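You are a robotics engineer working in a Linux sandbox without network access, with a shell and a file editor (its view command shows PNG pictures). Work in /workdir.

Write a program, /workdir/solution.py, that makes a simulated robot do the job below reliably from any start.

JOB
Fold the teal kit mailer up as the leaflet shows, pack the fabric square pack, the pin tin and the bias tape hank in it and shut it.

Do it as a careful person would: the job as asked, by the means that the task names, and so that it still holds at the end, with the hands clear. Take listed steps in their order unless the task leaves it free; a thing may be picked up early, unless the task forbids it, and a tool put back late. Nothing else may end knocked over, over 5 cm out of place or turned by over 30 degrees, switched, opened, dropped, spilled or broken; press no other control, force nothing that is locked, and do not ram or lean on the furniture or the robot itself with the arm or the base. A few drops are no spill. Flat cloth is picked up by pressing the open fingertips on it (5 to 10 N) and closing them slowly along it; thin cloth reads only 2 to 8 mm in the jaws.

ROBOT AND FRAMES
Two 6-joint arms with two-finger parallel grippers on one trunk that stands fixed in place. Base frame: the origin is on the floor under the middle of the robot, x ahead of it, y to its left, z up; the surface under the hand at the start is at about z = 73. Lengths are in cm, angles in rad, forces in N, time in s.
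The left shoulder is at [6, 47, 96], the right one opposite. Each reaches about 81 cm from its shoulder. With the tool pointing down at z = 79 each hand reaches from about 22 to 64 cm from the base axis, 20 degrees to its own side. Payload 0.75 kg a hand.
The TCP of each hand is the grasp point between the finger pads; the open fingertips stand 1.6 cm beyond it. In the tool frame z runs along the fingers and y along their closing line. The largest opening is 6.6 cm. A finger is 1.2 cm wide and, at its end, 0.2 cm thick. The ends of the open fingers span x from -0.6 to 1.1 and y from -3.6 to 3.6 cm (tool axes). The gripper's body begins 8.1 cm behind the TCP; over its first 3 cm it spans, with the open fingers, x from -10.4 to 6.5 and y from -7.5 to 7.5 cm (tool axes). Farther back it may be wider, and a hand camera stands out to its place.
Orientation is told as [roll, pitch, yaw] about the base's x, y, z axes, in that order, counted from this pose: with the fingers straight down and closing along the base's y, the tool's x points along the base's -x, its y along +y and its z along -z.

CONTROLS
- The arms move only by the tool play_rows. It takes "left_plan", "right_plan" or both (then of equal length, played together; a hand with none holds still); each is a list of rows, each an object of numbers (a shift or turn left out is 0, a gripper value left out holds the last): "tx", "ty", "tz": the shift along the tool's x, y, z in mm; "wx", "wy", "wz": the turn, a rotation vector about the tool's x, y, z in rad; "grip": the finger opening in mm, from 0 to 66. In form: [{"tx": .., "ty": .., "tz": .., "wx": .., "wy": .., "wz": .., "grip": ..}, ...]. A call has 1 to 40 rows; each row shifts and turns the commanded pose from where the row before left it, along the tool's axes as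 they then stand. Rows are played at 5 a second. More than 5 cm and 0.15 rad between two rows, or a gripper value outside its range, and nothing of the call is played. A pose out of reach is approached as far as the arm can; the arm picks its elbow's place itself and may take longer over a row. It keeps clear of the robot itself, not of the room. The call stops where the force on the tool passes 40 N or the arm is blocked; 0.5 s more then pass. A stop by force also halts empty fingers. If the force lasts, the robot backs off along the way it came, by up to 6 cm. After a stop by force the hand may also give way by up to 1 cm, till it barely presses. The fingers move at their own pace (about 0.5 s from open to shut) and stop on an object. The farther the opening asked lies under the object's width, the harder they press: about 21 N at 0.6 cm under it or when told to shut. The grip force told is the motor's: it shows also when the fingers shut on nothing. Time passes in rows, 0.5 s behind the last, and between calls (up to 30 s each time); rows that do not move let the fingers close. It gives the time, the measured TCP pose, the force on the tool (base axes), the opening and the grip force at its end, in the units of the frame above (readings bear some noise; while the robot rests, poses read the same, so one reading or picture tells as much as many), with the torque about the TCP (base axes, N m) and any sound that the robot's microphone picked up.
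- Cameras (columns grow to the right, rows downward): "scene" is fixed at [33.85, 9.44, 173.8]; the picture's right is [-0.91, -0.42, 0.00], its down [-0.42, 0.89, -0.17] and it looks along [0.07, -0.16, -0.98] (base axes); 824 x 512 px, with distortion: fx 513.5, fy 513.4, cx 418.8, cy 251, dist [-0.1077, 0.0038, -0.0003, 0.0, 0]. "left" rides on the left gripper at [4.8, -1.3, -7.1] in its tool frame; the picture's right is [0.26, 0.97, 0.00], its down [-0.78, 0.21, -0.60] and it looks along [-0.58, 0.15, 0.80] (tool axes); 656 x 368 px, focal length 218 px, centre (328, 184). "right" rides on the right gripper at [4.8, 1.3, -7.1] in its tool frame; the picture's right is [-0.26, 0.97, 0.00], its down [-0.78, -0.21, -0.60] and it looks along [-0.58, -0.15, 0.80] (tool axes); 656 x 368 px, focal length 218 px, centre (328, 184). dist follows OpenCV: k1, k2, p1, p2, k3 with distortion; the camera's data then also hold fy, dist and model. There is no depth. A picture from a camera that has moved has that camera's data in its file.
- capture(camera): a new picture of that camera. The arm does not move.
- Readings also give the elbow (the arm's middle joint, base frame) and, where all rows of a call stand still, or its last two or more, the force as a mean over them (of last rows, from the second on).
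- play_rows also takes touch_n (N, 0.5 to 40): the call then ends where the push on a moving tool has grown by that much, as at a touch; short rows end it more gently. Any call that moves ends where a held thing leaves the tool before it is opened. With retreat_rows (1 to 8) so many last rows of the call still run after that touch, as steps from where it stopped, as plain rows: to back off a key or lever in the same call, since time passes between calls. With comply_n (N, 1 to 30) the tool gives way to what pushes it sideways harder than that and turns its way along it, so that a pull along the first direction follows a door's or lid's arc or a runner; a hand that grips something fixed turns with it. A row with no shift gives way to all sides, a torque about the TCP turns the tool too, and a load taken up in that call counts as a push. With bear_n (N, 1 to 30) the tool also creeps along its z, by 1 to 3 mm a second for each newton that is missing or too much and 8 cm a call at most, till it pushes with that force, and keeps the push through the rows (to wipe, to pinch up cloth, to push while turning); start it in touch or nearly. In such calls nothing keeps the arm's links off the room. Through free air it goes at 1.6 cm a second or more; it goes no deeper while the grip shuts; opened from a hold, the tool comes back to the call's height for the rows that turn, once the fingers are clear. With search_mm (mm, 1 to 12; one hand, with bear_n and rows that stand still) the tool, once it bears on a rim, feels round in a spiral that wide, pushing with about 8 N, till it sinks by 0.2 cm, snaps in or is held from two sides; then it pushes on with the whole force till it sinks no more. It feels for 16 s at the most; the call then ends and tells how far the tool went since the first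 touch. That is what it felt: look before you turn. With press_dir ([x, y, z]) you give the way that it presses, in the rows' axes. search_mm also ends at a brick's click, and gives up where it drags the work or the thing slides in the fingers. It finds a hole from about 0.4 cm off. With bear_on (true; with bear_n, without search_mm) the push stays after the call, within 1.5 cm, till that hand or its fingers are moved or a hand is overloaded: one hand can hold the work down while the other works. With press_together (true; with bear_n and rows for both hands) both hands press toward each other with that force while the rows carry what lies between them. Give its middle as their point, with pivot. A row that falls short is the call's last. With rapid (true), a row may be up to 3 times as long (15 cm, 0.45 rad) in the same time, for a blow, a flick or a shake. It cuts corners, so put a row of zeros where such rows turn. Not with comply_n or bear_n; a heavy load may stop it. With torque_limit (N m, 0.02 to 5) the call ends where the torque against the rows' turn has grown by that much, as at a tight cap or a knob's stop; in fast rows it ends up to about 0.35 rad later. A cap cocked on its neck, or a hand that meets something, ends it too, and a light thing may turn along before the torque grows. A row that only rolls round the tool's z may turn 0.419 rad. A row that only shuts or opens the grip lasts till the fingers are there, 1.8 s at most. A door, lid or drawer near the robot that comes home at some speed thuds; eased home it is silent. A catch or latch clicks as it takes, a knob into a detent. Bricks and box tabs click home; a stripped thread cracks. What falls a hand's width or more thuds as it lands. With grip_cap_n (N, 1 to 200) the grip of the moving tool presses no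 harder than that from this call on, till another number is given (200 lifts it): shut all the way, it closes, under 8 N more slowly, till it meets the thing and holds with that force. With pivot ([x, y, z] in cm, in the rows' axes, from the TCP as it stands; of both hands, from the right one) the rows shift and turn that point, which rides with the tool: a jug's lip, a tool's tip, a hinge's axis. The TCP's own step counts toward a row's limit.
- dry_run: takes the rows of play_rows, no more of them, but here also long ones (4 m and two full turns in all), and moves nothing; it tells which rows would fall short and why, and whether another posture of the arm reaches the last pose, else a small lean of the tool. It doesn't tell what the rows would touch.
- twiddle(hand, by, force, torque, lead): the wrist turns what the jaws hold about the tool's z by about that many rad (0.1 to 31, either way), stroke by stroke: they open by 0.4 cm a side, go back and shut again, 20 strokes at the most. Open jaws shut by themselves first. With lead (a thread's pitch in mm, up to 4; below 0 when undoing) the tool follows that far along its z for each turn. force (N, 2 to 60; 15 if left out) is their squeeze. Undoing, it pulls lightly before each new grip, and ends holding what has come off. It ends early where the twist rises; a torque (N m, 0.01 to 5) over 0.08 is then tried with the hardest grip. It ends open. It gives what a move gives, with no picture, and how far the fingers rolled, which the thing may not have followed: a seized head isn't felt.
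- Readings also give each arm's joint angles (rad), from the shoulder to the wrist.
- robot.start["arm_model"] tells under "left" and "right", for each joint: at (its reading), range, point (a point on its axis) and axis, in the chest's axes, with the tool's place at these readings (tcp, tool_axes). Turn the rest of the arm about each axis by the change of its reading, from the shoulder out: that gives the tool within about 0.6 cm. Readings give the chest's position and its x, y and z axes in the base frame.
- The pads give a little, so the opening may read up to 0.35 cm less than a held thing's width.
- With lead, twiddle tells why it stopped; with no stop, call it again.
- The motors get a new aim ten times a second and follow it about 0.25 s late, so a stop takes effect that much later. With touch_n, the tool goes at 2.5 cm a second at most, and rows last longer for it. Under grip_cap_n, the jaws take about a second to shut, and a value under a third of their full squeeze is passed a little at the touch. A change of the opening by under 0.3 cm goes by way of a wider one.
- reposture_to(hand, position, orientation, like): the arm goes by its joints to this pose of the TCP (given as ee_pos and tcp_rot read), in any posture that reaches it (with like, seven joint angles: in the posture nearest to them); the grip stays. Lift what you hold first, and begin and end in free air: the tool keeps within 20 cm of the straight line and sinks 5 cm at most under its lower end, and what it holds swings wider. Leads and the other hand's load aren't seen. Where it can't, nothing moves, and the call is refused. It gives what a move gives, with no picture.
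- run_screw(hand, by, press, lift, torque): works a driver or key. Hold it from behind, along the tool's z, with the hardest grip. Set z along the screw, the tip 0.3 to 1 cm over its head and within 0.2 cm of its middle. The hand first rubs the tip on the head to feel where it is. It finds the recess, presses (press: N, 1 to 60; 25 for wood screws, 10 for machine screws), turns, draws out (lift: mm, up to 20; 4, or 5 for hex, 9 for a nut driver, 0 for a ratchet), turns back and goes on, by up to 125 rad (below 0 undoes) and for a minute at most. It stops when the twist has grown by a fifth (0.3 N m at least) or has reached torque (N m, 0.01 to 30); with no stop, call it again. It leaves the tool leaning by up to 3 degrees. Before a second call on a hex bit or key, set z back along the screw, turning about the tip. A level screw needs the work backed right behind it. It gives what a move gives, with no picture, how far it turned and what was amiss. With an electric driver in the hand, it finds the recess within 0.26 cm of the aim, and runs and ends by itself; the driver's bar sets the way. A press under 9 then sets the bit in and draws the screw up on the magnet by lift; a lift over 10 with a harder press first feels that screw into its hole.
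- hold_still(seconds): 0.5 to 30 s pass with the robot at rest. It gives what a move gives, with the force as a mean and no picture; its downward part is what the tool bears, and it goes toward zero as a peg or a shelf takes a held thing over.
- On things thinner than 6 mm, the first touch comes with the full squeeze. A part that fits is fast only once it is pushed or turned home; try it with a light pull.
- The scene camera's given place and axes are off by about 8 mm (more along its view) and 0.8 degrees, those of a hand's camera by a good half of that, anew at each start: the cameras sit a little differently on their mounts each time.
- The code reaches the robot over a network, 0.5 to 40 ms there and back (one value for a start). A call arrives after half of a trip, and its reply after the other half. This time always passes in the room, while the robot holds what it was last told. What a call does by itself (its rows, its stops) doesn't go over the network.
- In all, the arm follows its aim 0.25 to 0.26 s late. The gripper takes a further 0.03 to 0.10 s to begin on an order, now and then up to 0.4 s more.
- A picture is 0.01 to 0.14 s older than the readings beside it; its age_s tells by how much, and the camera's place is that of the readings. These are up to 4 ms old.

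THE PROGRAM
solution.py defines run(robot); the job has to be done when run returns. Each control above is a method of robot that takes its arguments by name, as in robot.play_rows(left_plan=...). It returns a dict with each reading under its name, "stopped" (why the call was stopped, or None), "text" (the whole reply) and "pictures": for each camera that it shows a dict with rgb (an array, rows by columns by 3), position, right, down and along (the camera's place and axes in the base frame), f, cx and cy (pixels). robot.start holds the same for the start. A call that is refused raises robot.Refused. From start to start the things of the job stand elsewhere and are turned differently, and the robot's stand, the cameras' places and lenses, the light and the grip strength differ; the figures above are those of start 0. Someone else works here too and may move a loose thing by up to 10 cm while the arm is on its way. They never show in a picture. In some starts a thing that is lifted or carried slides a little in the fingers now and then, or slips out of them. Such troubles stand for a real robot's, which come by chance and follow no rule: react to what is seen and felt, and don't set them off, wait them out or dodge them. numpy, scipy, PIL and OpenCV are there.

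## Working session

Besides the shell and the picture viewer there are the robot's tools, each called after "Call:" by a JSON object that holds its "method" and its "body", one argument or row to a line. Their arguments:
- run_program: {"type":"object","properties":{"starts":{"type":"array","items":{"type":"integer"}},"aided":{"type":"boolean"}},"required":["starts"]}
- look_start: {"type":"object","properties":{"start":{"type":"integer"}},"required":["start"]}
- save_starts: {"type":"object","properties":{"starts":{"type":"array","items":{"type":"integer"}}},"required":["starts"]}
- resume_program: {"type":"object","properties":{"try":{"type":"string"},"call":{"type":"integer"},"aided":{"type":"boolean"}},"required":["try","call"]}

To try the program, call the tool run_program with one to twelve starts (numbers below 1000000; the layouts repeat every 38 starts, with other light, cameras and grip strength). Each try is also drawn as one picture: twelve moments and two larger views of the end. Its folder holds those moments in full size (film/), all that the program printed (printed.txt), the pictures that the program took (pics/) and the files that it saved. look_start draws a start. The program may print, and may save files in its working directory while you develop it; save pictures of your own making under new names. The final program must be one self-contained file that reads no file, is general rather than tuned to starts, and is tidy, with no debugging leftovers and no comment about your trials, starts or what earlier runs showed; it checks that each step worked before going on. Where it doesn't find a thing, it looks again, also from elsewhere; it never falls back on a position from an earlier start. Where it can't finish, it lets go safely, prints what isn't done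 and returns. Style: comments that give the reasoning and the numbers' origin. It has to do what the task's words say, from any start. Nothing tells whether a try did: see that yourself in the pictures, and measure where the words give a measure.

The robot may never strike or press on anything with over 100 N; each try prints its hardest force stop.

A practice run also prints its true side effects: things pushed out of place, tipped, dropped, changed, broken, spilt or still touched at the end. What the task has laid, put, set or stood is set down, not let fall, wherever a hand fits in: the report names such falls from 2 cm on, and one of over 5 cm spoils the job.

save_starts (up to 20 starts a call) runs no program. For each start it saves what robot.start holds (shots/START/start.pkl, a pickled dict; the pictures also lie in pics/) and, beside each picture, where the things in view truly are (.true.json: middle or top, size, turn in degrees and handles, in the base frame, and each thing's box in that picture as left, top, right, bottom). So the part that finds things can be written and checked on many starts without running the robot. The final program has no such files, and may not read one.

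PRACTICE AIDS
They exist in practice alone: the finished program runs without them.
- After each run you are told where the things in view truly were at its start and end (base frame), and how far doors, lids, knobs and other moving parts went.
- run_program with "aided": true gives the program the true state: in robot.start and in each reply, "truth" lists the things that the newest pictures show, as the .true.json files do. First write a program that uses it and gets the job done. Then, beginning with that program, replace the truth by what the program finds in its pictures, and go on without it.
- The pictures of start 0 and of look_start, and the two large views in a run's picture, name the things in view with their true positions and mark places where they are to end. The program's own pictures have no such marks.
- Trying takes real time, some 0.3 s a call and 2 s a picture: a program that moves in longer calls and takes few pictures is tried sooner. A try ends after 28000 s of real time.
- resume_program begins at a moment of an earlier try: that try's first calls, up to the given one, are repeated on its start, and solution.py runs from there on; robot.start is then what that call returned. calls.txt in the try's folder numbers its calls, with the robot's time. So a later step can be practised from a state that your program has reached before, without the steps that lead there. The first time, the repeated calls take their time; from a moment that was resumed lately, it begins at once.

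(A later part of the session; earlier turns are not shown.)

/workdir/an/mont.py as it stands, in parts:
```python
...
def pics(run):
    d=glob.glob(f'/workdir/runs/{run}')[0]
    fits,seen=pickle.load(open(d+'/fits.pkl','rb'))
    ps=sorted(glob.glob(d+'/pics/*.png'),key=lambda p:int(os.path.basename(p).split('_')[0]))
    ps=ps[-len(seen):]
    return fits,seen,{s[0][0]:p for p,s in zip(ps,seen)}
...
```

```bash
cd /workdir; cat src/i_pack.py src/j_shut.py
```

```text
# ---------------------------------------------------------------- packing

TABLE_MIDDLE, TABLE_HALF = vec(45, -12, TABLE_Z), (38, 62)  # the part of the room that is searched
FLOOR = .35      # the tray's floor and the mailer's base lie about this high over the table
GRASP = .3       # how far over that floor the fingertips take an item: low, as the items are only 1.6 cm high


@dataclass
class Item:
    name: str
    colour: str
    size: tuple          # length, width and height
    level: float         # the height at which its colour shows: the tin's sides are red too
    slot: float          # its place across the mailer. Side by side, the three leave a finger's room between them.
    place: tuple = None  # x, y and yaw of its length, as last seen
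    packed: bool = False

    def spot(self, tracker, view, frame, half, cell):
        """The patch of its colour that is most like it in size: how far off that is, and x, y and yaw in the frame."""
        found = [(np.inf, None)]
        for points in tracker.patches(view, view.masks[self.colour], frame, half, cell, .6 * self.size[0] - 1):
            if len(points) * cell ** 2 > 3:  # the hank's two blue ends together cover 12 cm2
                middle, (a, b), yaw = cv2.minAreaRect(np.float32(points))
                miss = abs(max(a, b) - self.size[0]) + abs(min(a, b) - self.size[1])
                found.append((miss, vec(*middle, yaw + 90 * (a < b))))
        return min(found, key=lambda k: k[0])

    def see(self, rig, view, tolerance=1.6):
        """Look for it in a picture: near its last place if that is a hand's picture, else all over the table."""
        near = view.name in SIDES and self.place is not None
        middle, half = (vec(*self.place[:2], TABLE_Z), (16, 16)) if near else (TABLE_MIDDLE, TABLE_HALF)
        miss, place = self.spot(rig.tracker, view, (middle + (FLOOR + self.level) * Z, np.eye(3)), half, .1 if near else .15)
        if miss < tolerance:
            self.place = place + (*middle[:2], 0)
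            rig.things[self.name] = Block((*self.place[:2], TABLE_Z + 1), (self.size[0] / 2, self.size[1] / 2, 1.1), self.place[2])
        return miss < tolerance

    def corners(self):
        half = vec(*self.size[:2], 0) / 2
        return put(self.place[None], half * [(1, 1, 0), (1, -1, 0), (-1, -1, 0), (-1, 1, 0)])[0]

    def in_mailer(self, rig):
        origin, basis = rig.tracker.frame()
        return (self.corners() - origin) @ basis

    def check_packed(self, rig):
        """It counts as packed with its middle well inside the walls, which stand at u = 5.5 and v = 8.4."""
        self.packed = bool(np.all(np.abs(self.in_mailer(rig).mean(0)[:2]) < (4, 7)))
        if self.packed:
            del rig.things[self.name]


def find(rig, item):
    for number, view in enumerate(rig.lookouts()):
        if item.see(rig, view, 1.6 + .5 * number):  # one that is half hidden, or lies on its side, does in the end
            return
        item.place = None
    raise Setback(f'the {item.name} is not to be seen')


def map_room(rig, view, items):
    """Mark what else stands on the table, from a picture of the scene camera."""
    tracker, frame = rig.tracker, (TABLE_MIDDLE, np.eye(3))
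    if all([item.see(rig, view) for item in items if not item.packed]) and not any(item.packed for item in items):
        # The tray is of clear plastic and hardly shows. Its rim runs 2.6 cm outside the items.
        rig.things['tray'] = Block.around(np.vstack([item.corners() for item in items]), 2.6, 0, 1.3)
    yellow = tracker.patches(view, view.masks['yellow'], frame, TABLE_HALF, .4, .4)
    for number, points in enumerate(points for points in yellow if len(points) * .4 ** 2 > 80):
        rig.things[f'envelope {number}'] = Block.around(points + TABLE_MIDDLE[:2], .3, 0, 1.2)
    # Teal that lies wholly beyond the blank is printed on the leaflet, from 5 cm over its foot on. It leans far back.
    placed = tracker.placed()
    teal = [np.c_[points, np.zeros(len(points))] + TABLE_MIDDLE
            for points in tracker.patches(view, view.votes > 0, frame, TABLE_HALF, .4, .4)]
    printed = [points for points in teal if len(points) > 60 and points[:, 0].min() > tracker.pose()[0] + 20
               and panel_distances(placed, points).min() > 3]
    if printed and 'leaflet' not in rig.things:
        (x, right, _), left = np.vstack(printed).min(0), np.vstack(printed)[:, 1].max()
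        for name, foot, height in (('leaflet', x - 5, 4), ('leaflet top', x + 2, 16)):
            rig.things[name] = Block((foot + 20, (left + right) / 2, TABLE_Z), (20, (left - right) / 2 + 6, height))


def choose_grasp(rig, item, sides):
    """The hand and waypoint (base frame) that take an item across its width, and the hand's lean along it.
    In the mailer the hand must lean about 16 degrees toward its mount, so it best takes the item that way too.
    Leaning across lifts one fingertip, so little of that is allowed. The right hand spares sliding the mailer."""
    opening, options = min(OPEN, item.size[1] + 1.9), []
    quarters = range(0, 360, 90 if item.size[0] == item.size[1] else 180)
    blocks, placed = [block for name, block in rig.things.items() if name != item.name], rig.tracker.placed()
    for side, quarter, lean, across in product(sides, quarters, range(1, 37, 5), range(-10, 11, 5)):
        axes = turn(Z, item.place[2] + quarter) @ attitude(0, lean, across)
        way = Way((*item.place[:2], TABLE_Z + FLOOR + GRASP + .35 * opening * sind(abs(across))), axes, opening)
        body = arm_spheres(side, way.tcp(), axes, opening)
        body = body[body[:, 5] == 0]
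        lack = max(overreach(side, way.tcp(), axes).max() + .5, (body[:, 3] - clearance(blocks, body[:, :3])).max() + 1, 0)
        hindered = max((body[:, 3] + 1 - panel_distances(placed, body[:, :3])).max(), 0)
        options.append((lack + .2 * hindered + .02 * abs(lean - 16) + .05 * abs(across) + .7 * (side == 'left'), side, way, lean))
    return min(options, key=lambda option: option[0])[1:]


def slot_way(rig, item, items, lean):
    """Where to set an item down: its own slot, or the nearest one that those packed before have left free.
    The camera is toward the lid. Near a side wall the hand leans to the middle, as the fingers thicken by 22 degrees."""
    places = np.arange(-5.25, 5.3, .15)
    costs = .1 * np.abs(places - item.slot)
    for other in (other.in_mailer(rig)[:, 1] for other in items if other.packed):
        costs += np.maximum(np.minimum(places - other.min(), other.max() - places) + item.size[1] / 2 + .6, 0)
    v = places[costs.argmin()]
    across = np.interp(v, (-5.25, -2.5, 2.5, 5.25), (-13, 0, 0, 13))
    axes = turn(Z, 180) @ attitude(0, np.clip(lean, 12, 22), across)
    return Way((.4, v, CARD + GRASP + .1 + item.size[1] / 2 * sind(abs(across))), axes, SHUT)


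def pick(rig, side, item, way, lean):
    """Take an item, aiming by the hand's own camera. Returns the grasp that was used and its lean."""
    for _ in range(4):
        rig.reach(side, rig.local(drawn_back(way, 6)))
        before = item.place
        if not item.see(rig, rig.view(side), 2.5):
            raise Setback(f'the {item.name} is not where it was')
        _, way, lean = choose_grasp(rig, item, [side])
        if np.linalg.norm((item.place - before)[:2]) < 1.2 and rig.wrist_turn(side, rig.local(way))[1] < .3:
            break
    rig.move(side, drawn_back(way, 4), drawn_back(way, 2.2), frame=BASE, step=1.5, free=True)
    rig.move(side, way, frame=BASE, step=.7)
    rig.move(side, *[way.but(grip=SHUT)] * 4, frame=BASE)
    if not 1 < rig.width(side) < item.size[1] + .8:
        raise Setback(f'the {side} hand has no hold of the {item.name}')
    del rig.things[item.name]
    rig.arms[side].load = item.size[0] / 2
    return way, lean


def slid(rig, side, item, lean):
    """The item's middle in the tool's frame. It may have slid along the pads."""
    tcp, axes = rig.arms[side].pose()
    basis = axes @ attitude(0, lean).T
    miss, place = item.spot(rig.tracker, rig.view(side), (tcp + axes @ TIP + (item.level - GRASP) * basis[:, 2], basis), (7, 5), .08)
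    return TIP + (axes.T @ basis[:, 0] * place[0] if miss < 1.5 else 0)


def pack(rig, item, items):
    """Carry one item from wherever it lies into the mailer and set it down on the base."""
    release(rig)
    find(rig, item)
    item.check_packed(rig)
    if item.packed:
        return
    side, way, lean = choose_grasp(rig, item, SIDES)
    body = arm_spheres(side, way.tcp(), way.axes, way.grip)[:-3]
    down = slot_way(rig, item, items, lean)
    arrange(rig, [(side, down), (side, shifted(down, 0, 0, 9))], blocks=[Block.around(body, 3, 5, 30)])
    release(rig)
    way, lean = pick(rig, side, item, way, lean)
    arm, width = rig.arms[side], rig.width(side)

    def check_held():
        if rig.width(side) < width - 1:
            raise Setback(f'the {item.name} has slipped out')

    try:
        rig.move(side, shifted(way.but(grip=SHUT), 0, 0, 6), frame=BASE, step=1.5, free=True)
        check_held()
        # Round the lid, whose wings stand out to v = 13.6, and in over the walls, which are 6.75 high.
        down, (u, v, _) = slot_way(rig, item, items, lean), rig.where(side)[0]
        via = [vec(along, np.sign(v) * out, 10) for along, out in ((14, 22), (4, 23), (-2, 17)) if along < u]
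        rig.reach(side, shifted(down, -.5, 0, 9), via=via)
        check_held()
        rig.look(side)
        down = slot_way(rig, item, items, lean).but(at=slid(rig, side, item, lean))
        rig.move(side, shifted(down, 0, 0, 7.5), shifted(down, 0, 0, 2.2), step=1.2, free=True)
        rig.move(side, down, down.but(push=-2 * Z), step=.6)
    except Setback:
        if rig.width(side) > width - 1:  # still held: put it back
            rig.reach(side, rig.local(shifted(way.but(grip=SHUT), 0, 0, 6)))
            rig.move(side, way.but(grip=SHUT), frame=BASE, step=1)
        raise
    finally:
        arm.load = 0.
    # Open by shifting toward the middle, so that the outer finger stays off the side wall.
    loose = shifted(down.but(grip=width + 1), 0, -.2 * np.sign(down.point[1]) * (abs(down.point[1]) > 3), 0)
    rig.move(side, *[loose] * 3, shifted(loose, 0, 0, 1.8), shifted(loose, -.5, -.25 * down.point[1], 9), step=1, free=True)
    item.place = vec(*(arm.pose()[0][:2]), 0)
    if item.see(rig, rig.view(side), 2.5):
        item.check_packed(rig)


# ---------------------------------------------------------------- shutting the lid

HALF_DOWN = 45  # at this angle of the lid its wings are inside the side walls, and the tuck flap is still free


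def over_wing(rig, side, wing, lid, grip=SHUT, back=0., lean=None):
    """A wing pinched from its far edge. As it turns in, the hand leans, so that the two hands' rails stay apart."""
    s, folds = SIDES[side], {'lid': lid, f'{side} wing': wing}
    lean = np.interp(wing, (50, 95), (0, 10)) if lean is None else lean
    point, axes = spot(rig, f'{side} wing', (19, s * 11.6, -max(grip - 1, 0) / 2), folds)
    local = turn(Y, lean) @ turn(Z, s * 20) @ np.array([[0, 0, -1.], [s, 0, 0], [0, -s, 0]])
    return drawn_back(Way(point, axes @ local, grip, finger(s, max(grip, CARD + 2 * sind(lean)))), back)


def leave_wing(rig, side, lean):
    """Barely open, back out along the wing and then sideways, under the other hand."""
    way, s = over_wing(rig, side, 90, HALF_DOWN, 1.2, 3.3, lean), SIDES[side]
    return [*[drawn_back(way, -3.3)] * 3, way, shifted(way, 0, 5 * s, 0),
            shifted(way.but(axes=turn(Y, 25) @ way.axes), 0, 11 * s, 2)]


def beside_tuck(rig, lid, tuck, grip=SHUT, out=0.):
    """The tuck flap pinched from the right."""
    point, axes = spot(rig, 'tuck', (26.7, -6.4 - out, CARD / 2), {'lid': lid, 'tuck': tuck})
    return Way(point, axes @ turn(Z, -10) @ np.array([[1., 0, 0], [0, 0, 1], [0, -1, 0]]), grip)


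def astride(rig, lid, tuck, depth, room):
    """One fingertip this deep down the tuck flap's outer face, the other with this much room over the lid."""
    folds, grip = {'lid': lid, 'tuck': tuck}, 5.4
    front, axes = spot(rig, 'tuck', (23.05 + depth, -1, 0), folds)
    rear = np.array([spot(rig, 'lid', (u, -1, -room), folds)[0] for u in np.arange(16, 23, .1)]) - front
    rear = rear[np.abs(np.linalg.norm(rear, axis=1) - grip).argmin()]
    lean = max(18, np.degrees(np.arctan2(rear[2], rear[0])))
    return Way(front, attitude(90, -lean, -8), grip, finger(1, grip),
               np.interp(tuck, (50, 90), (0, 3)) * axes[:, 2] - 3 * (room == 0) * Z)


def on_top(rig, lid, lean, press=0, gap=0):
    """The rear fingertip on the middle of the lid."""
    return Way(spot(rig, 'lid', (17.8, -1, -gap), {'lid': lid})[0], attitude(90, -lean, -8), WIDE, finger(-1, WIDE), -press * Z)


def tuck_needs(rig):
    return [('left', hold_way(rig, 'left', 'rim')),
            *(('right', way) for way in (beside_tuck(rig, HALF_DOWN, 0, 3, 8), beside_tuck(rig, 58, 0),
                                         beside_tuck(rig, HALF_DOWN, 97), astride(rig, 47, 53, 4.3, .7),
                                         astride(rig, 50, 108, 3.8, .3), astride(rig, 71, 103, 3, 0), on_top(rig, 90, -6)))]


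def lower_lid(rig):
    """Each hand turns a wing in, and both bring the lid half down. The left hand is left holding its wing."""
    def both(*rows):
        rig.play({side: [over_wing(rig, side, *row) for row in rows] for side in SIDES}, step=1.2)

    def needs(*rows):
        return [(side, over_wing(rig, side, *row)) for side in SIDES for row in rows]

    angle = rig.tracker.angle
    arrange(rig, needs((0, 0, 4, 3), (45, 0), (94, 0)))
    release(rig)
    for side in SIDES:
        rig.reach(side, over_wing(rig, side, angle(f'{side} wing'), angle('lid'), 4, 6), make_room=side == 'left')
        rig.look(side)
    lid, wings = angle('lid'), {side: angle(f'{side} wing') for side in SIDES}
    rig.play({side: [over_wing(rig, side, wings[side], lid, *row) for row in ((4, 5), (4,), (2,), (), ())]
              for side in SIDES}, step=1.2)
    for side in SIDES:
        check_pinch(rig, side, 'wing')
    both(*((wing, lid) for wing in between(max(wings.values()) + 10, 94, 12)))
    rig.tracker.expect({'left wing': 91, 'right wing': 91}, 3)
    later = tuck_needs(rig) + needs((92, HALF_DOWN)) + [(side, leave_wing(rig, side, 5)[-1]) for side in SIDES]
    pose = choose_pose(rig.tracker, later, needs((94, lid)), rig.blocks(), rig.nearest)
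    carry(rig, list(SIDES), pose, 0)
    foresee(rig, {'lid': HALF_DOWN - 3}, {'lid': 20, 'left wing': 50, 'right wing': 50})
    for lid in between(lid, HALF_DOWN, 10)[1:]:
        both((94 if lid < HALF_DOWN else 92, lid))
    rig.play({'right': leave_wing(rig, 'right', 10)[1:],
              'left': [over_wing(rig, 'left', 91, HALF_DOWN, lean=lean) for lean in (8, 5, 2, 0)]}, step=1.2)
    rig.arms['left'].hold = 'wing'


def bend_tuck(rig):
    """Pinch the tuck flap from the side, set the lid's crease so that the lid stays half down, and overbend the flap."""
    angle, way, left = rig.tracker.angle, partial(beside_tuck, rig), rig.arms['left']
    if angle('lid') < 33:
        lower_lid(rig)
        rig.travel('right', way(HALF_DOWN, angle('tuck'), 3, 12), way(HALF_DOWN, angle('tuck'), 3, 4))
    else:
        hold(rig, 'left', 'rim')
        rig.reach('right', way(angle('lid'), angle('tuck'), 3, 12), way(angle('lid'), angle('tuck'), 3, 4))
    rig.look('right')
    lid, tuck = angle('lid'), angle('tuck')
    rig.move('right', way(lid, tuck, 3, 2), free=True)
    rig.move('right', *(way(lid, tuck, grip) for grip in (3, 1.5, SHUT, SHUT)), step=1.2)
    check_pinch(rig, 'right', 'tuck flap')
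    if left.hold == 'wing':
        rig.move('left', *leave_wing(rig, 'left', 0), step=1.2)
        rim, left.hold = hold_way(rig, 'left', 'rim'), 'rim'
        rig.travel('left', shifted(drawn_back(rim, 0), 0, 10, 4), drawn_back(rim, 3))
        press_on(rig, 'left', rim)
        rig.move('right', way(50, tuck), way(58, tuck), step=1.2)  # beyond 58 degrees it would stay too low to clear
        rig.wait(5)
    foresee(rig, {'lid': 47, 'tuck': 54})
    rig.move('right', *(way(lid, max(tuck, least)) for lid, least in ((53, 12), (48, 25), (46, 40), (45, 55))), step=1.2)
    rig.move('right', *(way(HALF_DOWN, bent) for bent in (70, 85, 97)), step=1.2)
    rig.wait(5)
    rig.move('right', way(46, 80), way(47, 56), *[way(47, 52, 1.5)] * 3, way(47, 52, 1.5, 4), way(47, 52, 4.5, 11),
             step=1.2, free=True)
    rig.look('right')


def tuck_in(rig):
    """Astride the lid's edge, one fingertip folds the tuck flap under while the other steers the lid down behind
    the front wall. Then that fingertip presses the lid home, where the flap's friction keeps it."""
    angle, way = rig.tracker.angle, partial(astride, rig)
    hold(rig, 'left', 'rim')
    if angle('lid') < 64:
        start = drawn_back(way(angle('lid'), angle('tuck'), 4.3, .7), 3)
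        rig.travel('right', shifted(start, 0, -18, 2), start)
        rig.look('right')
        lid, tuck = angle('lid'), angle('tuck')
        foresee(rig, {'lid': 70, 'tuck': 99}, {'lid': 70, 'tuck': 35})
        rig.creep('right', [way(*row) for row in (
            (lid, tuck, 4.3, .7), (lid, max(tuck, 66), 4.3, .7), (lid + 1, 80, 4.2, .7), (lid + 2, 94, 4, .6),
            (lid + 3, 108, 3.8, .3), (max(56, lid + 4), 109, 3.5, 0), (max(61, lid + 5), 108, 3.3, 0),
            (66, 106, 3.1, 0), (71, 103, 3, 0))])
    else:
        rig.reach('right', on_top(rig, angle('lid'), 15, gap=3))
    rig.outcomes = [{'lid': 90, 'tuck': 88}, {'lid': 76, 'tuck': 98}, {'lid': 74, 'tuck': 30}, {'lid': 50, 'tuck': 55}]
    rig.creep('right', [on_top(rig, *row) for row in ((71, 15, 3), (73, 5, 3), (78, -3, 3), (84, -6, 4), (90, -6, 6), (90, -6, 12))])
    rig.wait(10)
    rig.move('right', on_top(rig, 90, -6, gap=4), Way((-7, -12, 16), attitude(70, 0, -25), WIDE), free=True)
    rig.look('scene', 'right', 'left')


def shut(rig):
    if rig.tracker.angle('tuck') < 45:
        bend_tuck(rig)
    if rig.tracker.angle('tuck') >= 45:
        tuck_in(rig)
```

```bash
cd /workdir; cat src/k_main.py src/x_dev.py build.py; cat an/lg.py an/mont.py an/edit.py an/dry.py; ls; ls tries 2>/dev/null | tail
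```

```text
# ---------------------------------------------------------------- the job

TRIES = 5


def find_mailer(rig):
    for view in rig.lookouts():
        for _ in range(2):  # the silhouette of upright panels changes with the place
            rig.tracker.search_pose(view, np.arange(-80, 61, 4))
        if rig.fit([view], 0):
            return
    raise Setback('the mailer is not to be seen')


def calibrate(rig):
    """Each hand views the flat blank from four unlike attitudes, which tells the tracker its joints' errors."""
    middle = rig.tracker.frame()[0]
    for side, s in SIDES.items():
        for offset, (yaw, du, dv) in (((2, 12, 11), (0, 0, 35)), ((6, 10, 7), (70, 0, 10)),
                                      ((4, 14, 6), (-80, -10, 35)), ((3, 14, 6), (0, 15, 0))):
            way = Way(middle + vec(*offset) * (1, s, 1), attitude(s * yaw, du, s * dv), OPEN)
            while overreach(side, way.tcp(), way.axes)[-1] > -.5:
                way = shifted(way, *unit((shoulder(side) - way.point) * (1, 1, 0)))
            rig.travel(side, rig.local(way))
            rig.look(side, slip=0)
        rig.park(side)


def survey(rig, items):
    find_mailer(rig)
    rig.nearest = max(24, rig.tracker.pose()[0] - 7.5)  # the table's edge leaves that much room in front of the blank
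    calibrate(rig)
    map_room(rig, rig.view('scene'), items)
    rig.calibrated = True


def back_off(rig):
    """Open both hands and draw them back along their fingers."""
    for side in sorted(SIDES, key=lambda side: rig.arms[side].hold is not None):
        try:
            rig.arms[side].relax()
            rig.move(side, Way(rig.where(side)[0]), grip_cap_n=200)
            let_go(rig, side)
        except Setback:
            pass  # the other hand must still let go


def recover(rig, items):
    """After a setback, find everything anew. If the mailer hasn't moved, a doubt about its place was groundless."""
    before, rig.wary = rig.tracker.pose(), True
    back_off(rig)
    find_mailer(rig)
    rig.wary = np.abs(rig.tracker.pose() - before) @ (1, 1, .2) > 1.5
    map_room(rig, rig.view('scene'), items)


def job(rig, items):
    """The steps in the leaflet's order: what each is for, how to tell that it is done, and how to do it.
    The inner walls are eased up first, while there is room beside them; they would later lie under the ears."""
    def bent(name, least):
        return lambda: rig.tracker.angle(name) > least

    def folded(side):
        roll = Roll(rig, side)
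        return [(f'raise the {side} flap', bent(f'{side} outer', 35), roll.raise_flap),
                (f'crease the {side} flap', bent(f'{side} top', 35), roll.crease),
                (f'lock the {side} wall', bent(f'{side} inner', 95), roll.close)]

    def lifted(name):
        return f'lift the {name} panel', bent(name, 26), partial(lift, rig, name)

    return [('find the mailer', lambda: rig.calibrated, partial(survey, rig, items)),
            *map(lifted, ('left inner', 'right inner', 'right wing')),
            ('lift the back wall', bent('back', 22), partial(swing_lid, rig, 78, 5)),
            lifted('front'),
            ('stand the back wall up', bent('back', 76), partial(swing_lid, rig, 146, 20)),
            ('stand the front wall up', bent('front', 77), partial(stand_front_wall, rig)),
            *((f'fold the {side} {wall} ear in', bent(f'{side} {wall} ear', 55), partial(fold_ear, rig, side, wall))
              for side in SIDES for wall in ('back', 'front')),
            *folded('right'), *folded('left'),
            *((f'pack the {item.name}', lambda item=item: item.packed, partial(pack, rig, item, items)) for item in items),
            ('shut the lid', lambda: bent('lid', 84)() and bent('tuck', 70)(), partial(shut, rig))]


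def attempt(rig, items, done, action):
    """Try one step till it is seen to be done. Returns whether it is."""
    upset = False
    for _ in range(TRIES):
        try:
            if upset:
                recover(rig, items)
            upset = False
            if not done():
                action()
            if done():
                rig.wary = True
                return True
        except (Setback, rig.robot.Refused) as setback:
            print('Setback:', setback)
            upset = True
    return False


def make_items():
    return [Item('fabric square pack', 'yellow', (5.1, 5.1, 1.7), 1.7, 0),
            Item('pin tin', 'red', (6.6, 4, 1.6), 1., 5.25),
            Item('bias tape hank', 'blue', (7.8, 3.8, 1.6), 1.6, -5.15)]


def finish(rig):
    for side in SIDES:
        try:
            release(rig)
            rig.park(side)
        except Setback:
            back_off(rig)


def run(robot):
    rig, items = Rig(robot), make_items()
    steps = job(rig, items)
    for number, (_, done, action) in enumerate(steps):
        if not attempt(rig, items, done, action):
            back_off(rig)
            print('Not done:', '; '.join(step[0] for step in steps[number:]))
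            break
    else:
        print('The mailer is folded, packed and shut.')
    finish(rig)


# ================= development only
import pickle, base64, zlib, sys, time, traceback
np.set_printoptions(precision=2, suppress=True, linewidth=200)
LOG = open('log.txt', 'w')
def log(*a): print(*a, file=LOG, flush=True)
def abbr(n): return ''.join(w[0] for w in n.split()).upper()
def short(n): return n.replace('teal kit mailer', '').strip().replace('lid wing', 'wing').replace('outer wall', 'outer').replace('inner wall', 'inner').replace('wall top', 'top').replace(' wall', '').replace('tuck flap', 'tuck')
def fm(v, n=1): return ','.join(f'{k:.{n}f}' for k in v)
def caller():
    f = sys._getframe(2)
    while f.f_code.co_name in ('move', 'creep', 'play', 'both', 'look', 'fit', 'view', '<listcomp>', 'travel', 'reach'): f = f.f_back
    return f'{f.f_code.co_name}:{f.f_lineno}'
class Counter:
    def __init__(s, robot): s.r = robot; s.n = 0; s.start = robot.start; s.Refused = robot.Refused
    def __getattr__(s, k):
        def f(**kw):
            r = getattr(s.r, k)(**kw); s.n += 1; return r
        return f
class Dev(Rig):
    def __init__(s, robot):
        super().__init__(Counter(robot)); s.last_tr = {}; s.fits = []; s.saved = {}; s.flags = []; s.seen = []
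    def save(s, number, items):
        d = (s.robot.n, number, s.tracker.state, s.tracker.cov.astype(np.float32), {h: {k: v for k, v in a.__dict__.items() if k != 'tracker'} for h, a in s.arms.items()},
             {k: b.__dict__ for k, b in s.things.items()}, {k: getattr(s, k) for k in ('nearest', 'outcomes', 'calibrated', 'wary', 'clicks')}, [(i.place, i.packed) for i in items])
        s.saved[s.robot.n] = (s.reply['t'], base64.b64encode(zlib.compress(pickle.dumps(d))).decode())
    def load(s, text, items):
        s.robot.n, number, s.tracker.state, cov, arms, things, extra, its = pickle.loads(zlib.decompress(base64.b64decode(text)))
        s.tracker.cov = cov.astype(float) + 1e-7 * np.eye(len(cov))
        for h in SIDES: s.arms[h].__dict__.update(arms[h])
        for k, d in things.items(): s.things[k] = Block((0, 0, 0), (0, 0, 0)); s.things[k].__dict__.update(d)
        s.__dict__.update(extra)
        for i, (p, k) in zip(items, its): i.place, i.packed = p, k
        return number
    def dump(s):
        pickle.dump(s.saved, open('marks.pkl', 'wb')); pickle.dump((s.fits, s.seen), open('fits.pkl', 'wb'))
    def truth(s, r):
        o = {}
        for t in r.get('truth') or []:
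            n = short(t['name'])
            if 'now' in t: o[n] = t['now']
            elif n == '': o['box'] = vec(*t['centre'][:2], (t['yaw'] + 270) % 360 - 180, t['centre'][2] - 73.1, t['tilt'])
            elif n in ('pin tin', 'bias tape hank', 'fabric square pack'): o[n] = vec(*t['centre'], t['yaw'], t['tilt'])
        return o
    def tr(s, r):
        o = ''
        for n, x in s.truth(r).items():
            d = np.abs(x - s.last_tr.get(n, 0))
            if n == 'box':
                if (d * [1, 1, .15, 1, .15]).max() > .16: o += f'|{fm(x)}| '; s.last_tr[n] = x
            elif np.ndim(x):
                if (d * [1, 1, 1, .1, .1]).max() > .3: o += f'{abbr(n)}<{fm(x)}> '; s.last_tr[n] = x
            elif d > 1.5: o += f'{abbr(n)}={x:.0f} '; s.last_tr[n] = x
        return o
    def take(s, r):
        super().take(r)
        s.notes = [l[:140] for l in r['text'].split('\n') if not any(k in l for k in ('ee_pos', 'tcp_rot', 'ft_force', 'moment', 'grip_w', 'finger_f', 'joint angles', 'joints allow', 'elbow:', 'chest', 'mean force', 'stops so far')) and not l.startswith('t: ')]
        s.pending = getattr(s, 'pending', []) + s.notes
        return r
    def play(s, paths, *a, **kw):
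        try: super().play(paths, *a, **kw)
        finally:
            r = s.reply; B = s.tracker.frame()[1]; notes, s.pending = getattr(s, 'pending', []), []
            for h, w in paths.items():
                log(s.robot.n, caller(), h[0], fm(s.where(h, w[-1].at, False)[0]), 'e', fm(B.T @ s.arms[h].error()), 'F', fm(B.T @ vec(*r[h + '_ft_force']), 0), f"g{r[h + '_grip_width']:.2f}", *(['H', fm(B.T @ vec(*r[OTHER[h] + '_ft_force']), 0)] if s.arms[OTHER[h]].push.any() else []), *notes, s.tr(r))
                if any('reach' in n for n in notes): s.flags.append(f'{s.robot.n}reach')
                notes = []
    def view(s, cam):
        r = s.robot.capture(camera=cam); v = View(cam, {**s.reply, **r}, cam in SIDES and s.arms[cam].push.any())
        v.n, v.truth = s.robot.n, s.truth(r); v.rec = (v.n, cam, {k: x for k, x in v.data.items() if k != 'rgb'}, v.joints, v.loaded, v.truth)
        s.seen.append((v.rec, s.tracker.state.copy(), caller())); return v
    def fit(s, views, slip):
        T = s.tracker; outcomes = s.outcomes; s.fits.append(([v.rec for v in views], T.state.copy(), T.cov.astype(np.float32), outcomes, slip, caller()))
        ok = super().fit(views, slip); tr = {}
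        for v in views: tr.update(v.truth)
        off = {p.name: T.angle(p.name) - tr[p.name] for p in PANELS[1:] if p.name in tr and abs(T.angle(p.name) - tr[p.name]) > 3}
        e = T.pose() - tr['box'][:3] if 'box' in tr else np.zeros(3)
        log(s.robot.n, caller(), 'LOOK', *[v.name[0] + '(%.2f,%.2f)' % T.agreement(v) for v in views], 'ok' if ok else 'MISPLACED', fm(T.pose()), 'err', fm(e), *[f'{abbr(n)}:{T.angle(n):.0f}/{tr[n]:.0f}' for n in off], *[f'[{abbr(n)}={T.angle(n):.0f}]' for n in (outcomes or [{}])[0]], s.tr({'truth': None}))
        if CHEAT and ok:
            for n, d in off.items():
                if abs(d) > CHEAT: T.expect({n: tr[n]}, 2); s.flags.append(f'{s.robot.n}{abbr(n)}{d:+.0f}')
        if ok and np.abs(e[:2]).max() > 1.3: s.flags.append(f'{s.robot.n}pose{fm(e)}')
        return ok
_attempt = attempt
def run(robot):
    rig, items = Dev(robot), make_items(); first = 0
    for t, text in CHECKPOINTS:
        if abs(t - robot.start['t']) < .3 and t > 0: first = rig.load(text, items)
    steps = job(rig, items); line = ''
    try:
        for number, (name, done, action) in list(enumerate(steps))[first:LAST]:
            rig.save(number, items); log('==', name, 'call', rig.robot.n, 't', rig.reply['t']); count = [0]
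            def counted(): count[0] += 1; log('-- try', count[0], 'call', rig.robot.n); rig.save(number, items); action()
            ok = attempt(rig, items, done, counted)
            line += f" {number}{'x%d' % count[0] if count[0] != 1 else ''}{'(' + ' '.join(rig.flags[:4]) + ')' if rig.flags else ''}"; rig.flags = []
            if not ok: back_off(rig); line += ' NOT DONE ' + name; break
        else: rig.save(number + 1, items); line += ' DONE'
        finish(rig)
    except Exception: line += traceback.format_exc()[-600:]
    finally: rig.dump(); print(line)
"""build.py [cheat=N] [last=N] [RUN/CALL ...] | final"""
import sys,glob,pickle
src=''.join(open(f).read() for f in sorted(glob.glob('/workdir/src/[a-w]_*.py')))
if 'final' not in sys.argv:
    o=dict(a.split('=') for a in sys.argv[1:] if '=' in a); cps=[]
    for a in sys.argv[1:]:
        if '/' in a:
            r,c=a.split('/'); cps.append(pickle.load(open(glob.glob(f'/workdir/runs/{r}*')[0]+'/marks.pkl','rb'))[int(c)])
    src+=f"CHEAT, LAST = {o.get('cheat',0)}, {o.get('last',99)}\nCHECKPOINTS = {cps!r}\n"+open('/workdir/src/x_dev.py').read()
compile(src,'s','exec'); open('/workdir/solution.py','w').write(src)
"""lg.py RUN [from to] : condensed log"""
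import sys,glob,re
f=glob.glob(f'/workdir/runs/{sys.argv[1]}')[0]+'/log.txt'
a,b=(int(sys.argv[2]),int(sys.argv[3])) if len(sys.argv)>3 else (None,None)
last=0
for l in open(f):
    l=l.rstrip(); m=re.match(r'(\d+) ',l)
    if m: last=int(m[1])
    l=l.replace('the force on the tool passed its limit at 40 N (the readings are from after the stop); the commanded','40N').replace('out of reach, approached as far as the arm can','OOR').replace('; the commanded pose is now the measured one','')
    if a is not None:
        if a<=last<=b and not re.match(r'\d+ (park|back_off)',l): print(l[:230])
    elif l.startswith('==') or (l.startswith('--') and 'try 1' not in l) or any(k in l for k in ('MISPL','stopped','OOR')) or ('carry' in l and 'LOOK' in l): print(l[:200])
"""mont.py RUN call[:cam] ... -> tmp/a.png ; pictures by dev call number"""
import sys,glob,pickle,cv2,numpy as np,os
def pics(run):
    d=glob.glob(f'/workdir/runs/{run}')[0]
    fits,seen=pickle.load(open(d+'/fits.pkl','rb'))
    ps=sorted(glob.glob(d+'/pics/*.png'),key=lambda p:int(os.path.basename(p).split('_')[0]))
    ps=ps[-len(seen):]
    return fits,seen,{s[0][0]:p for p,s in zip(ps,seen)}
if __name__=='__main__':
    fits,seen,P=pics(sys.argv[1]); ims=[]
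    for a in sys.argv[2:]:
        n=min(P,key=lambda k:abs(k-int(a))); im=cv2.resize(cv2.imread(P[n]),(656,380)); cv2.putText(im,f'{n} '+os.path.basename(P[n]),(5,20),0,.6,(0,0,255),2); ims.append(im)
    if len(ims)%2: ims.append(0*ims[0])
    cv2.imwrite('/workdir/tmp/a.png',np.vstack([np.hstack(ims[i:i+2]) for i in range(0,len(ims),2)]))
def edit(p,*pairs):
    p='/workdir/src/'+p; s=open(p).read()
    for a,b in pairs:
        assert s.count(a)==1,(s.count(a),a)
        s=s.replace(a,b)
    open(p,'w').write(s)
"""Kinematic harness: runs the job with ideal arms and card on the saved layouts; reports what lacks reach or room."""
from lib import *
PARTS = ['f+'] * 18 + ['f-'] * 18 + ['rail'] * 10 + ['cam', 'mount', 'stalk'] + ['wrist'] * 3 + ['load'] + ['arm'] * 3
class R0:
    class Refused(Exception): pass
def truth(i):
    T={}
    for c in ('scene','left','right'):
        for t in json.load(open(f'../shots/{i}/pics/000_{c}.true.json'))['things']: T.setdefault(t['name'],t)
    return T
class Fake(Rig):
    def __init__(s,i):
        r=R0(); r.start=pickle.load(open(f'../shots/{i}/start.pkl','rb')); super().__init__(r); s.T=truth(i); s.w={'left':6.6,'right':6.6}; s.bad={}; s.t=0; s.calls=0; s.moves=[]
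    def wait(s,sec): s.t+=sec
    def note(s,k,x):
        if x>0:
            f=sys._getframe(2); n=[]
            while f.f_code.co_name in('move','creep','play','reach','travel','both'): n.append(f.f_code.co_name); f=f.f_back
            k=f"{k}@{f.f_code.co_name}:{f.f_lineno}{'r' if 'reach' in n else 't' if 'travel' in n else ''}"
            s.bad[k]=max(s.bad.get(k,0),x)
    def play(s,paths,step=3.,free=False,frame=None,**o):
        frame=frame or s.tracker.frame(); n=0; s.calls+=1
        for h,ways in paths.items():
            a=s.arms[h]; st=a.expand(ways,frame,step); n=max(n,len(st))
            for k,todo in enumerate(st):
                g0=a.goal; a.row(*todo); tcp,axes=todo[:2]
                ov=overreach(h,tcp,axes)
                for j in range(6): s.note(f'{h[0]}j{j+1}',ov[j]-(.8 if j not in(2,4) else 2))
                s.note(h[0]+'span',ov[6]-.6); s.note(h[0]+'jump',np.abs(a.goal-g0).max()-.45)
                sp=arm_spheres(h,tcp,axes,max(a.grip,0),0)
                for name,b in s.things.items():
                    if name==getattr(s,'cur',None): continue
                    d=sp[:,3]-b.distance(sp[:,:3]); 
                    if name=='tray' and getattr(s,'cur',None): continue
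                    s.note(f'{h[0]}{PARTS[d.argmax()]}-{name[:4]}',d.max()-.05)
                if free and step>2:
                    d=(sp[:,3]-panel_distances(s.tracker.placed(),sp[:,:3])); i,j=np.unravel_index(d.argmax(),d.shape)
                    if PARTS[j][0]!='f' and PARTS[j]!='load': s.note(f'{h[0]}{PARTS[j]}-{PANELS[i].name}',d.max())
                    o2=s.arms[OTHER[h]]; so=arm_spheres(o2.side,*o2.pose(),o2.grip); s.note('arms',(sp[:,3][:,None]+so[:,3]-cdist(sp[:,:3],so[:,:3])).max())
            a.read=a.goal; s.w[h]=a.grip if a.grip>0 else s.shutw
        s.t+=n*.2+.5
        if 'grip_cap_n' not in o and any(abs(w.push[2]+18)<.01 and abs(w.point[2]-1.4)<.1 for ws in paths.values() for w in ws): s.clicks+=1
    shutw=.3
    def width(s,h): return s.w[h]
    def view(s,c): return type('V',(),{'name':c})()
    def fit(s,views,slip):
        if s.outcomes: s.tracker.expect(s.outcomes[0],1)
        s.outcomes=[]; return True
def see(self,rig,view,tolerance=0):
    t=rig.T[self.name]
    if getattr(rig,'held',None)==self.name:
        p,R=rig.arms[view.name].pose(); o,B=rig.tracker.frame(); self.rel=vec(.4,self.slot,0)
        self.place=vec(*(o+B@self.rel)[:2],rig.tracker.pose()[2])
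    else: self.place=vec(*t['centre'][:2],t['yaw'])
    rig.things[self.name]=Block((*self.place[:2], TABLE_Z + 1), (self.size[0] / 2, self.size[1] / 2, 1.1), self.place[2]); return True
def slid(rig,side,item,lean): rig.held=item.name; return TIP
_carry=carry
def carry(rig,sides,pose,press):
    a=rig.tracker.pose(); _carry(rig,sides,pose,press); rig.tracker.state[Tracker.PLACE]=pose
    if np.any(a!=pose): rig.moves.append(pose.round().astype(int).tolist()); rig.note('slide',crowding(np.linspace(a,pose,9),outline(rig.tracker.angles()),rig.blocks()).max()-1.2)
_cg=choose_grasp
def choose_grasp(rig,item,sides):
    r=_cg(rig,item,sides)
    if len(sides)>1: rig.moves.append(f'{r[0][0].upper()}{r[2]}')
    return r
import lib; lib.slid=slid; lib.carry=carry; lib.choose_grasp=choose_grasp
def go(i,verbose=False):
    rig=Fake(i); items=make_items(); b=rig.T['teal kit mailer']; rig.tracker.state[Tracker.PLACE]=*b['centre'][:2],(b['yaw']+270)%360-180
    Item.see=see; map_room(rig,View('scene',rig.robot.start),items); rig.nearest=max(24,b['centre'][0]-7.5)
    print(i,rig.tracker.pose(),[k for k in rig.things if k[:4] in('enve','leaf')]); t0=time.time()
    for h in SIDES: rig.park(h)
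    calibrate(rig); rig.calibrated=True; out=''; moves=[]
    for name,done,act in job(rig,items):
        rig.cur=name[9:] if name.startswith('pack') else None
        n=0
        while not done() and n<3:
            n+=1
            rig.shutw=.3 if not name.endswith('panel') else 5.9
            if rig.cur:
                _hold=hold
                it=next(k for k in items if k.name==rig.cur); rig.shutw=1.1
            try: act()
            except Setback as e: out+=f' SETBACK {e}'
        bad={k:x for k,x in rig.bad.items() if x>.25}
        moves+=[(name.split()[0][:2]+''.join(w[0] for w in name.split()[2:])+':' if rig.moves else '')+' '.join(str(m).replace(' ','') for m in rig.moves)]
        if bad or not done(): out+=f"\n   {name}: "+' '.join(f'{k}:{x:.1f}' for k,x in bad.items())+('' if done() else ' NOT DONE')
        rig.bad={}; rig.moves=[]
    print('  ',*filter(None,moves),out); print(f'   sim {rig.t:.0f}s calls {rig.calls} cpu {time.time()-t0:.0f}s')
if __name__=='__main__':
    for i in map(int,sys.argv[1:]): go(i)
an
build.py
dev
exp
pics
runs
shots
solution.py
src
src_old
start0
tmp
```

```bash
cd /workdir; ls runs | tail -12; cat > an/expo.py <<'E'
import sys,numpy as np,cv2
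from mont import pics
for run in sys.argv[1:]:
    fits,seen,P=pics(run); out={}
    for rec,_,who in seen:
        rgb=cv2.imread(P[rec[0]])[...,::-1].astype(np.float32)
        d=rgb.min(2); t=(d>=np.percentile(d,80))&(d<=np.percentile(d,95))
        out.setdefault(rec[1],[]).append((rec[0],np.median(rgb[t],0).astype(int)))
    for c,l in out.items():
        a=np.array([x[1] for x in l]); print(run,c,'first',a[0],'pct',[np.percentile(a,q,axis=0).astype(int).tolist() for q in (0,10,50,90,100)])
E
cd an; python expo.py 080_start0 080_start30 080_start12 080_start33 080_start1 080_start16
```

```text
074_start12
075_start12
076_start12
077_start12
078_start12
079_start12
080_start0
080_start1
080_start12
080_start16
080_start30
080_start33
080_start0 scene first [231 221 201] pct [[221, 211, 192], [225, 214, 195], [231, 220, 200], [234, 223, 203], [235, 224, 204]]
080_start0 left first [246 229 200] pct [[176, 171, 153], [215, 201, 176], [236, 219, 192], [254, 239, 212], [255, 255, 231]]
080_start0 right first [177 170 150] pct [[71, 134, 86], [77, 141, 134], [169, 164, 149], [215, 206, 186], [233, 224, 201]]
080_start30 scene first [179 173 153] pct [[176, 170, 151], [176, 170, 151], [178, 172, 152], [178, 172, 152], [179, 173, 153]]
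080_start30 left first [197 194 176] pct [[197, 194, 176], [197, 194, 176], [203, 200, 181], [213, 209, 189], [216, 212, 192]]
080_start30 right first [159 162 148] pct [[64, 123, 118], [65, 130, 127], [164, 169, 154], [211, 215, 197], [224, 228, 208]]
080_start12 scene first [215 212 187] pct [[202, 200, 176], [206, 204, 180], [213, 210, 186], [217, 214, 189], [220, 217, 190]]
080_start12 left first [203 212 194] pct [[167, 175, 160], [171, 180, 164], [189, 197, 179], [209, 217, 199], [222, 231, 212]]
080_start12 right first [197 200 177] pct [[66, 142, 128], [73, 145, 137], [173, 174, 157], [201, 204, 181], [221, 222, 200]]
080_start33 scene first [185 191 180] pct [[171, 177, 165], [173, 179, 167], [181, 187, 176], [185, 191, 180], [188, 194, 180]]
080_start33 left first [168 161 145] pct [[145, 142, 126], [159, 152, 135], [180, 172, 153], [200, 191, 170], [209, 200, 180]]
080_start33 right first [187 184 165] pct [[63, 126, 113], [102, 137, 128], [163, 161, 145], [194, 192, 173], [223, 219, 198]]
080_start1 scene first [206 198 178] pct [[188, 180, 162], [196, 188, 168], [203, 195, 175], [213, 204, 186], [217, 207, 189]]
080_start1 left first [216 212 190] pct [[168, 160, 143], [176, 177, 159], [220, 217, 196], [249, 245, 222], [255, 254, 234]]
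080_start1 right first [218 233 217] pct [[76, 167, 156], [147, 176, 169], [194, 208, 193], [230, 246, 232], [244, 254, 249]]
080_start16 scene first [167 169 152] pct [[165, 168, 150], [166, 169, 152], [168, 170, 153], [172, 173, 156], [173, 174, 156]]
080_start16 left first [158 155 141] pct [[150, 152, 138], [153, 153, 139], [179, 175, 158], [181, 177, 159], [183, 178, 160]]
080_start16 right first [164 161 141] pct [[57, 112, 96], [61, 116, 107], [127, 128, 118], [174, 168, 147], [195, 189, 166]]
```

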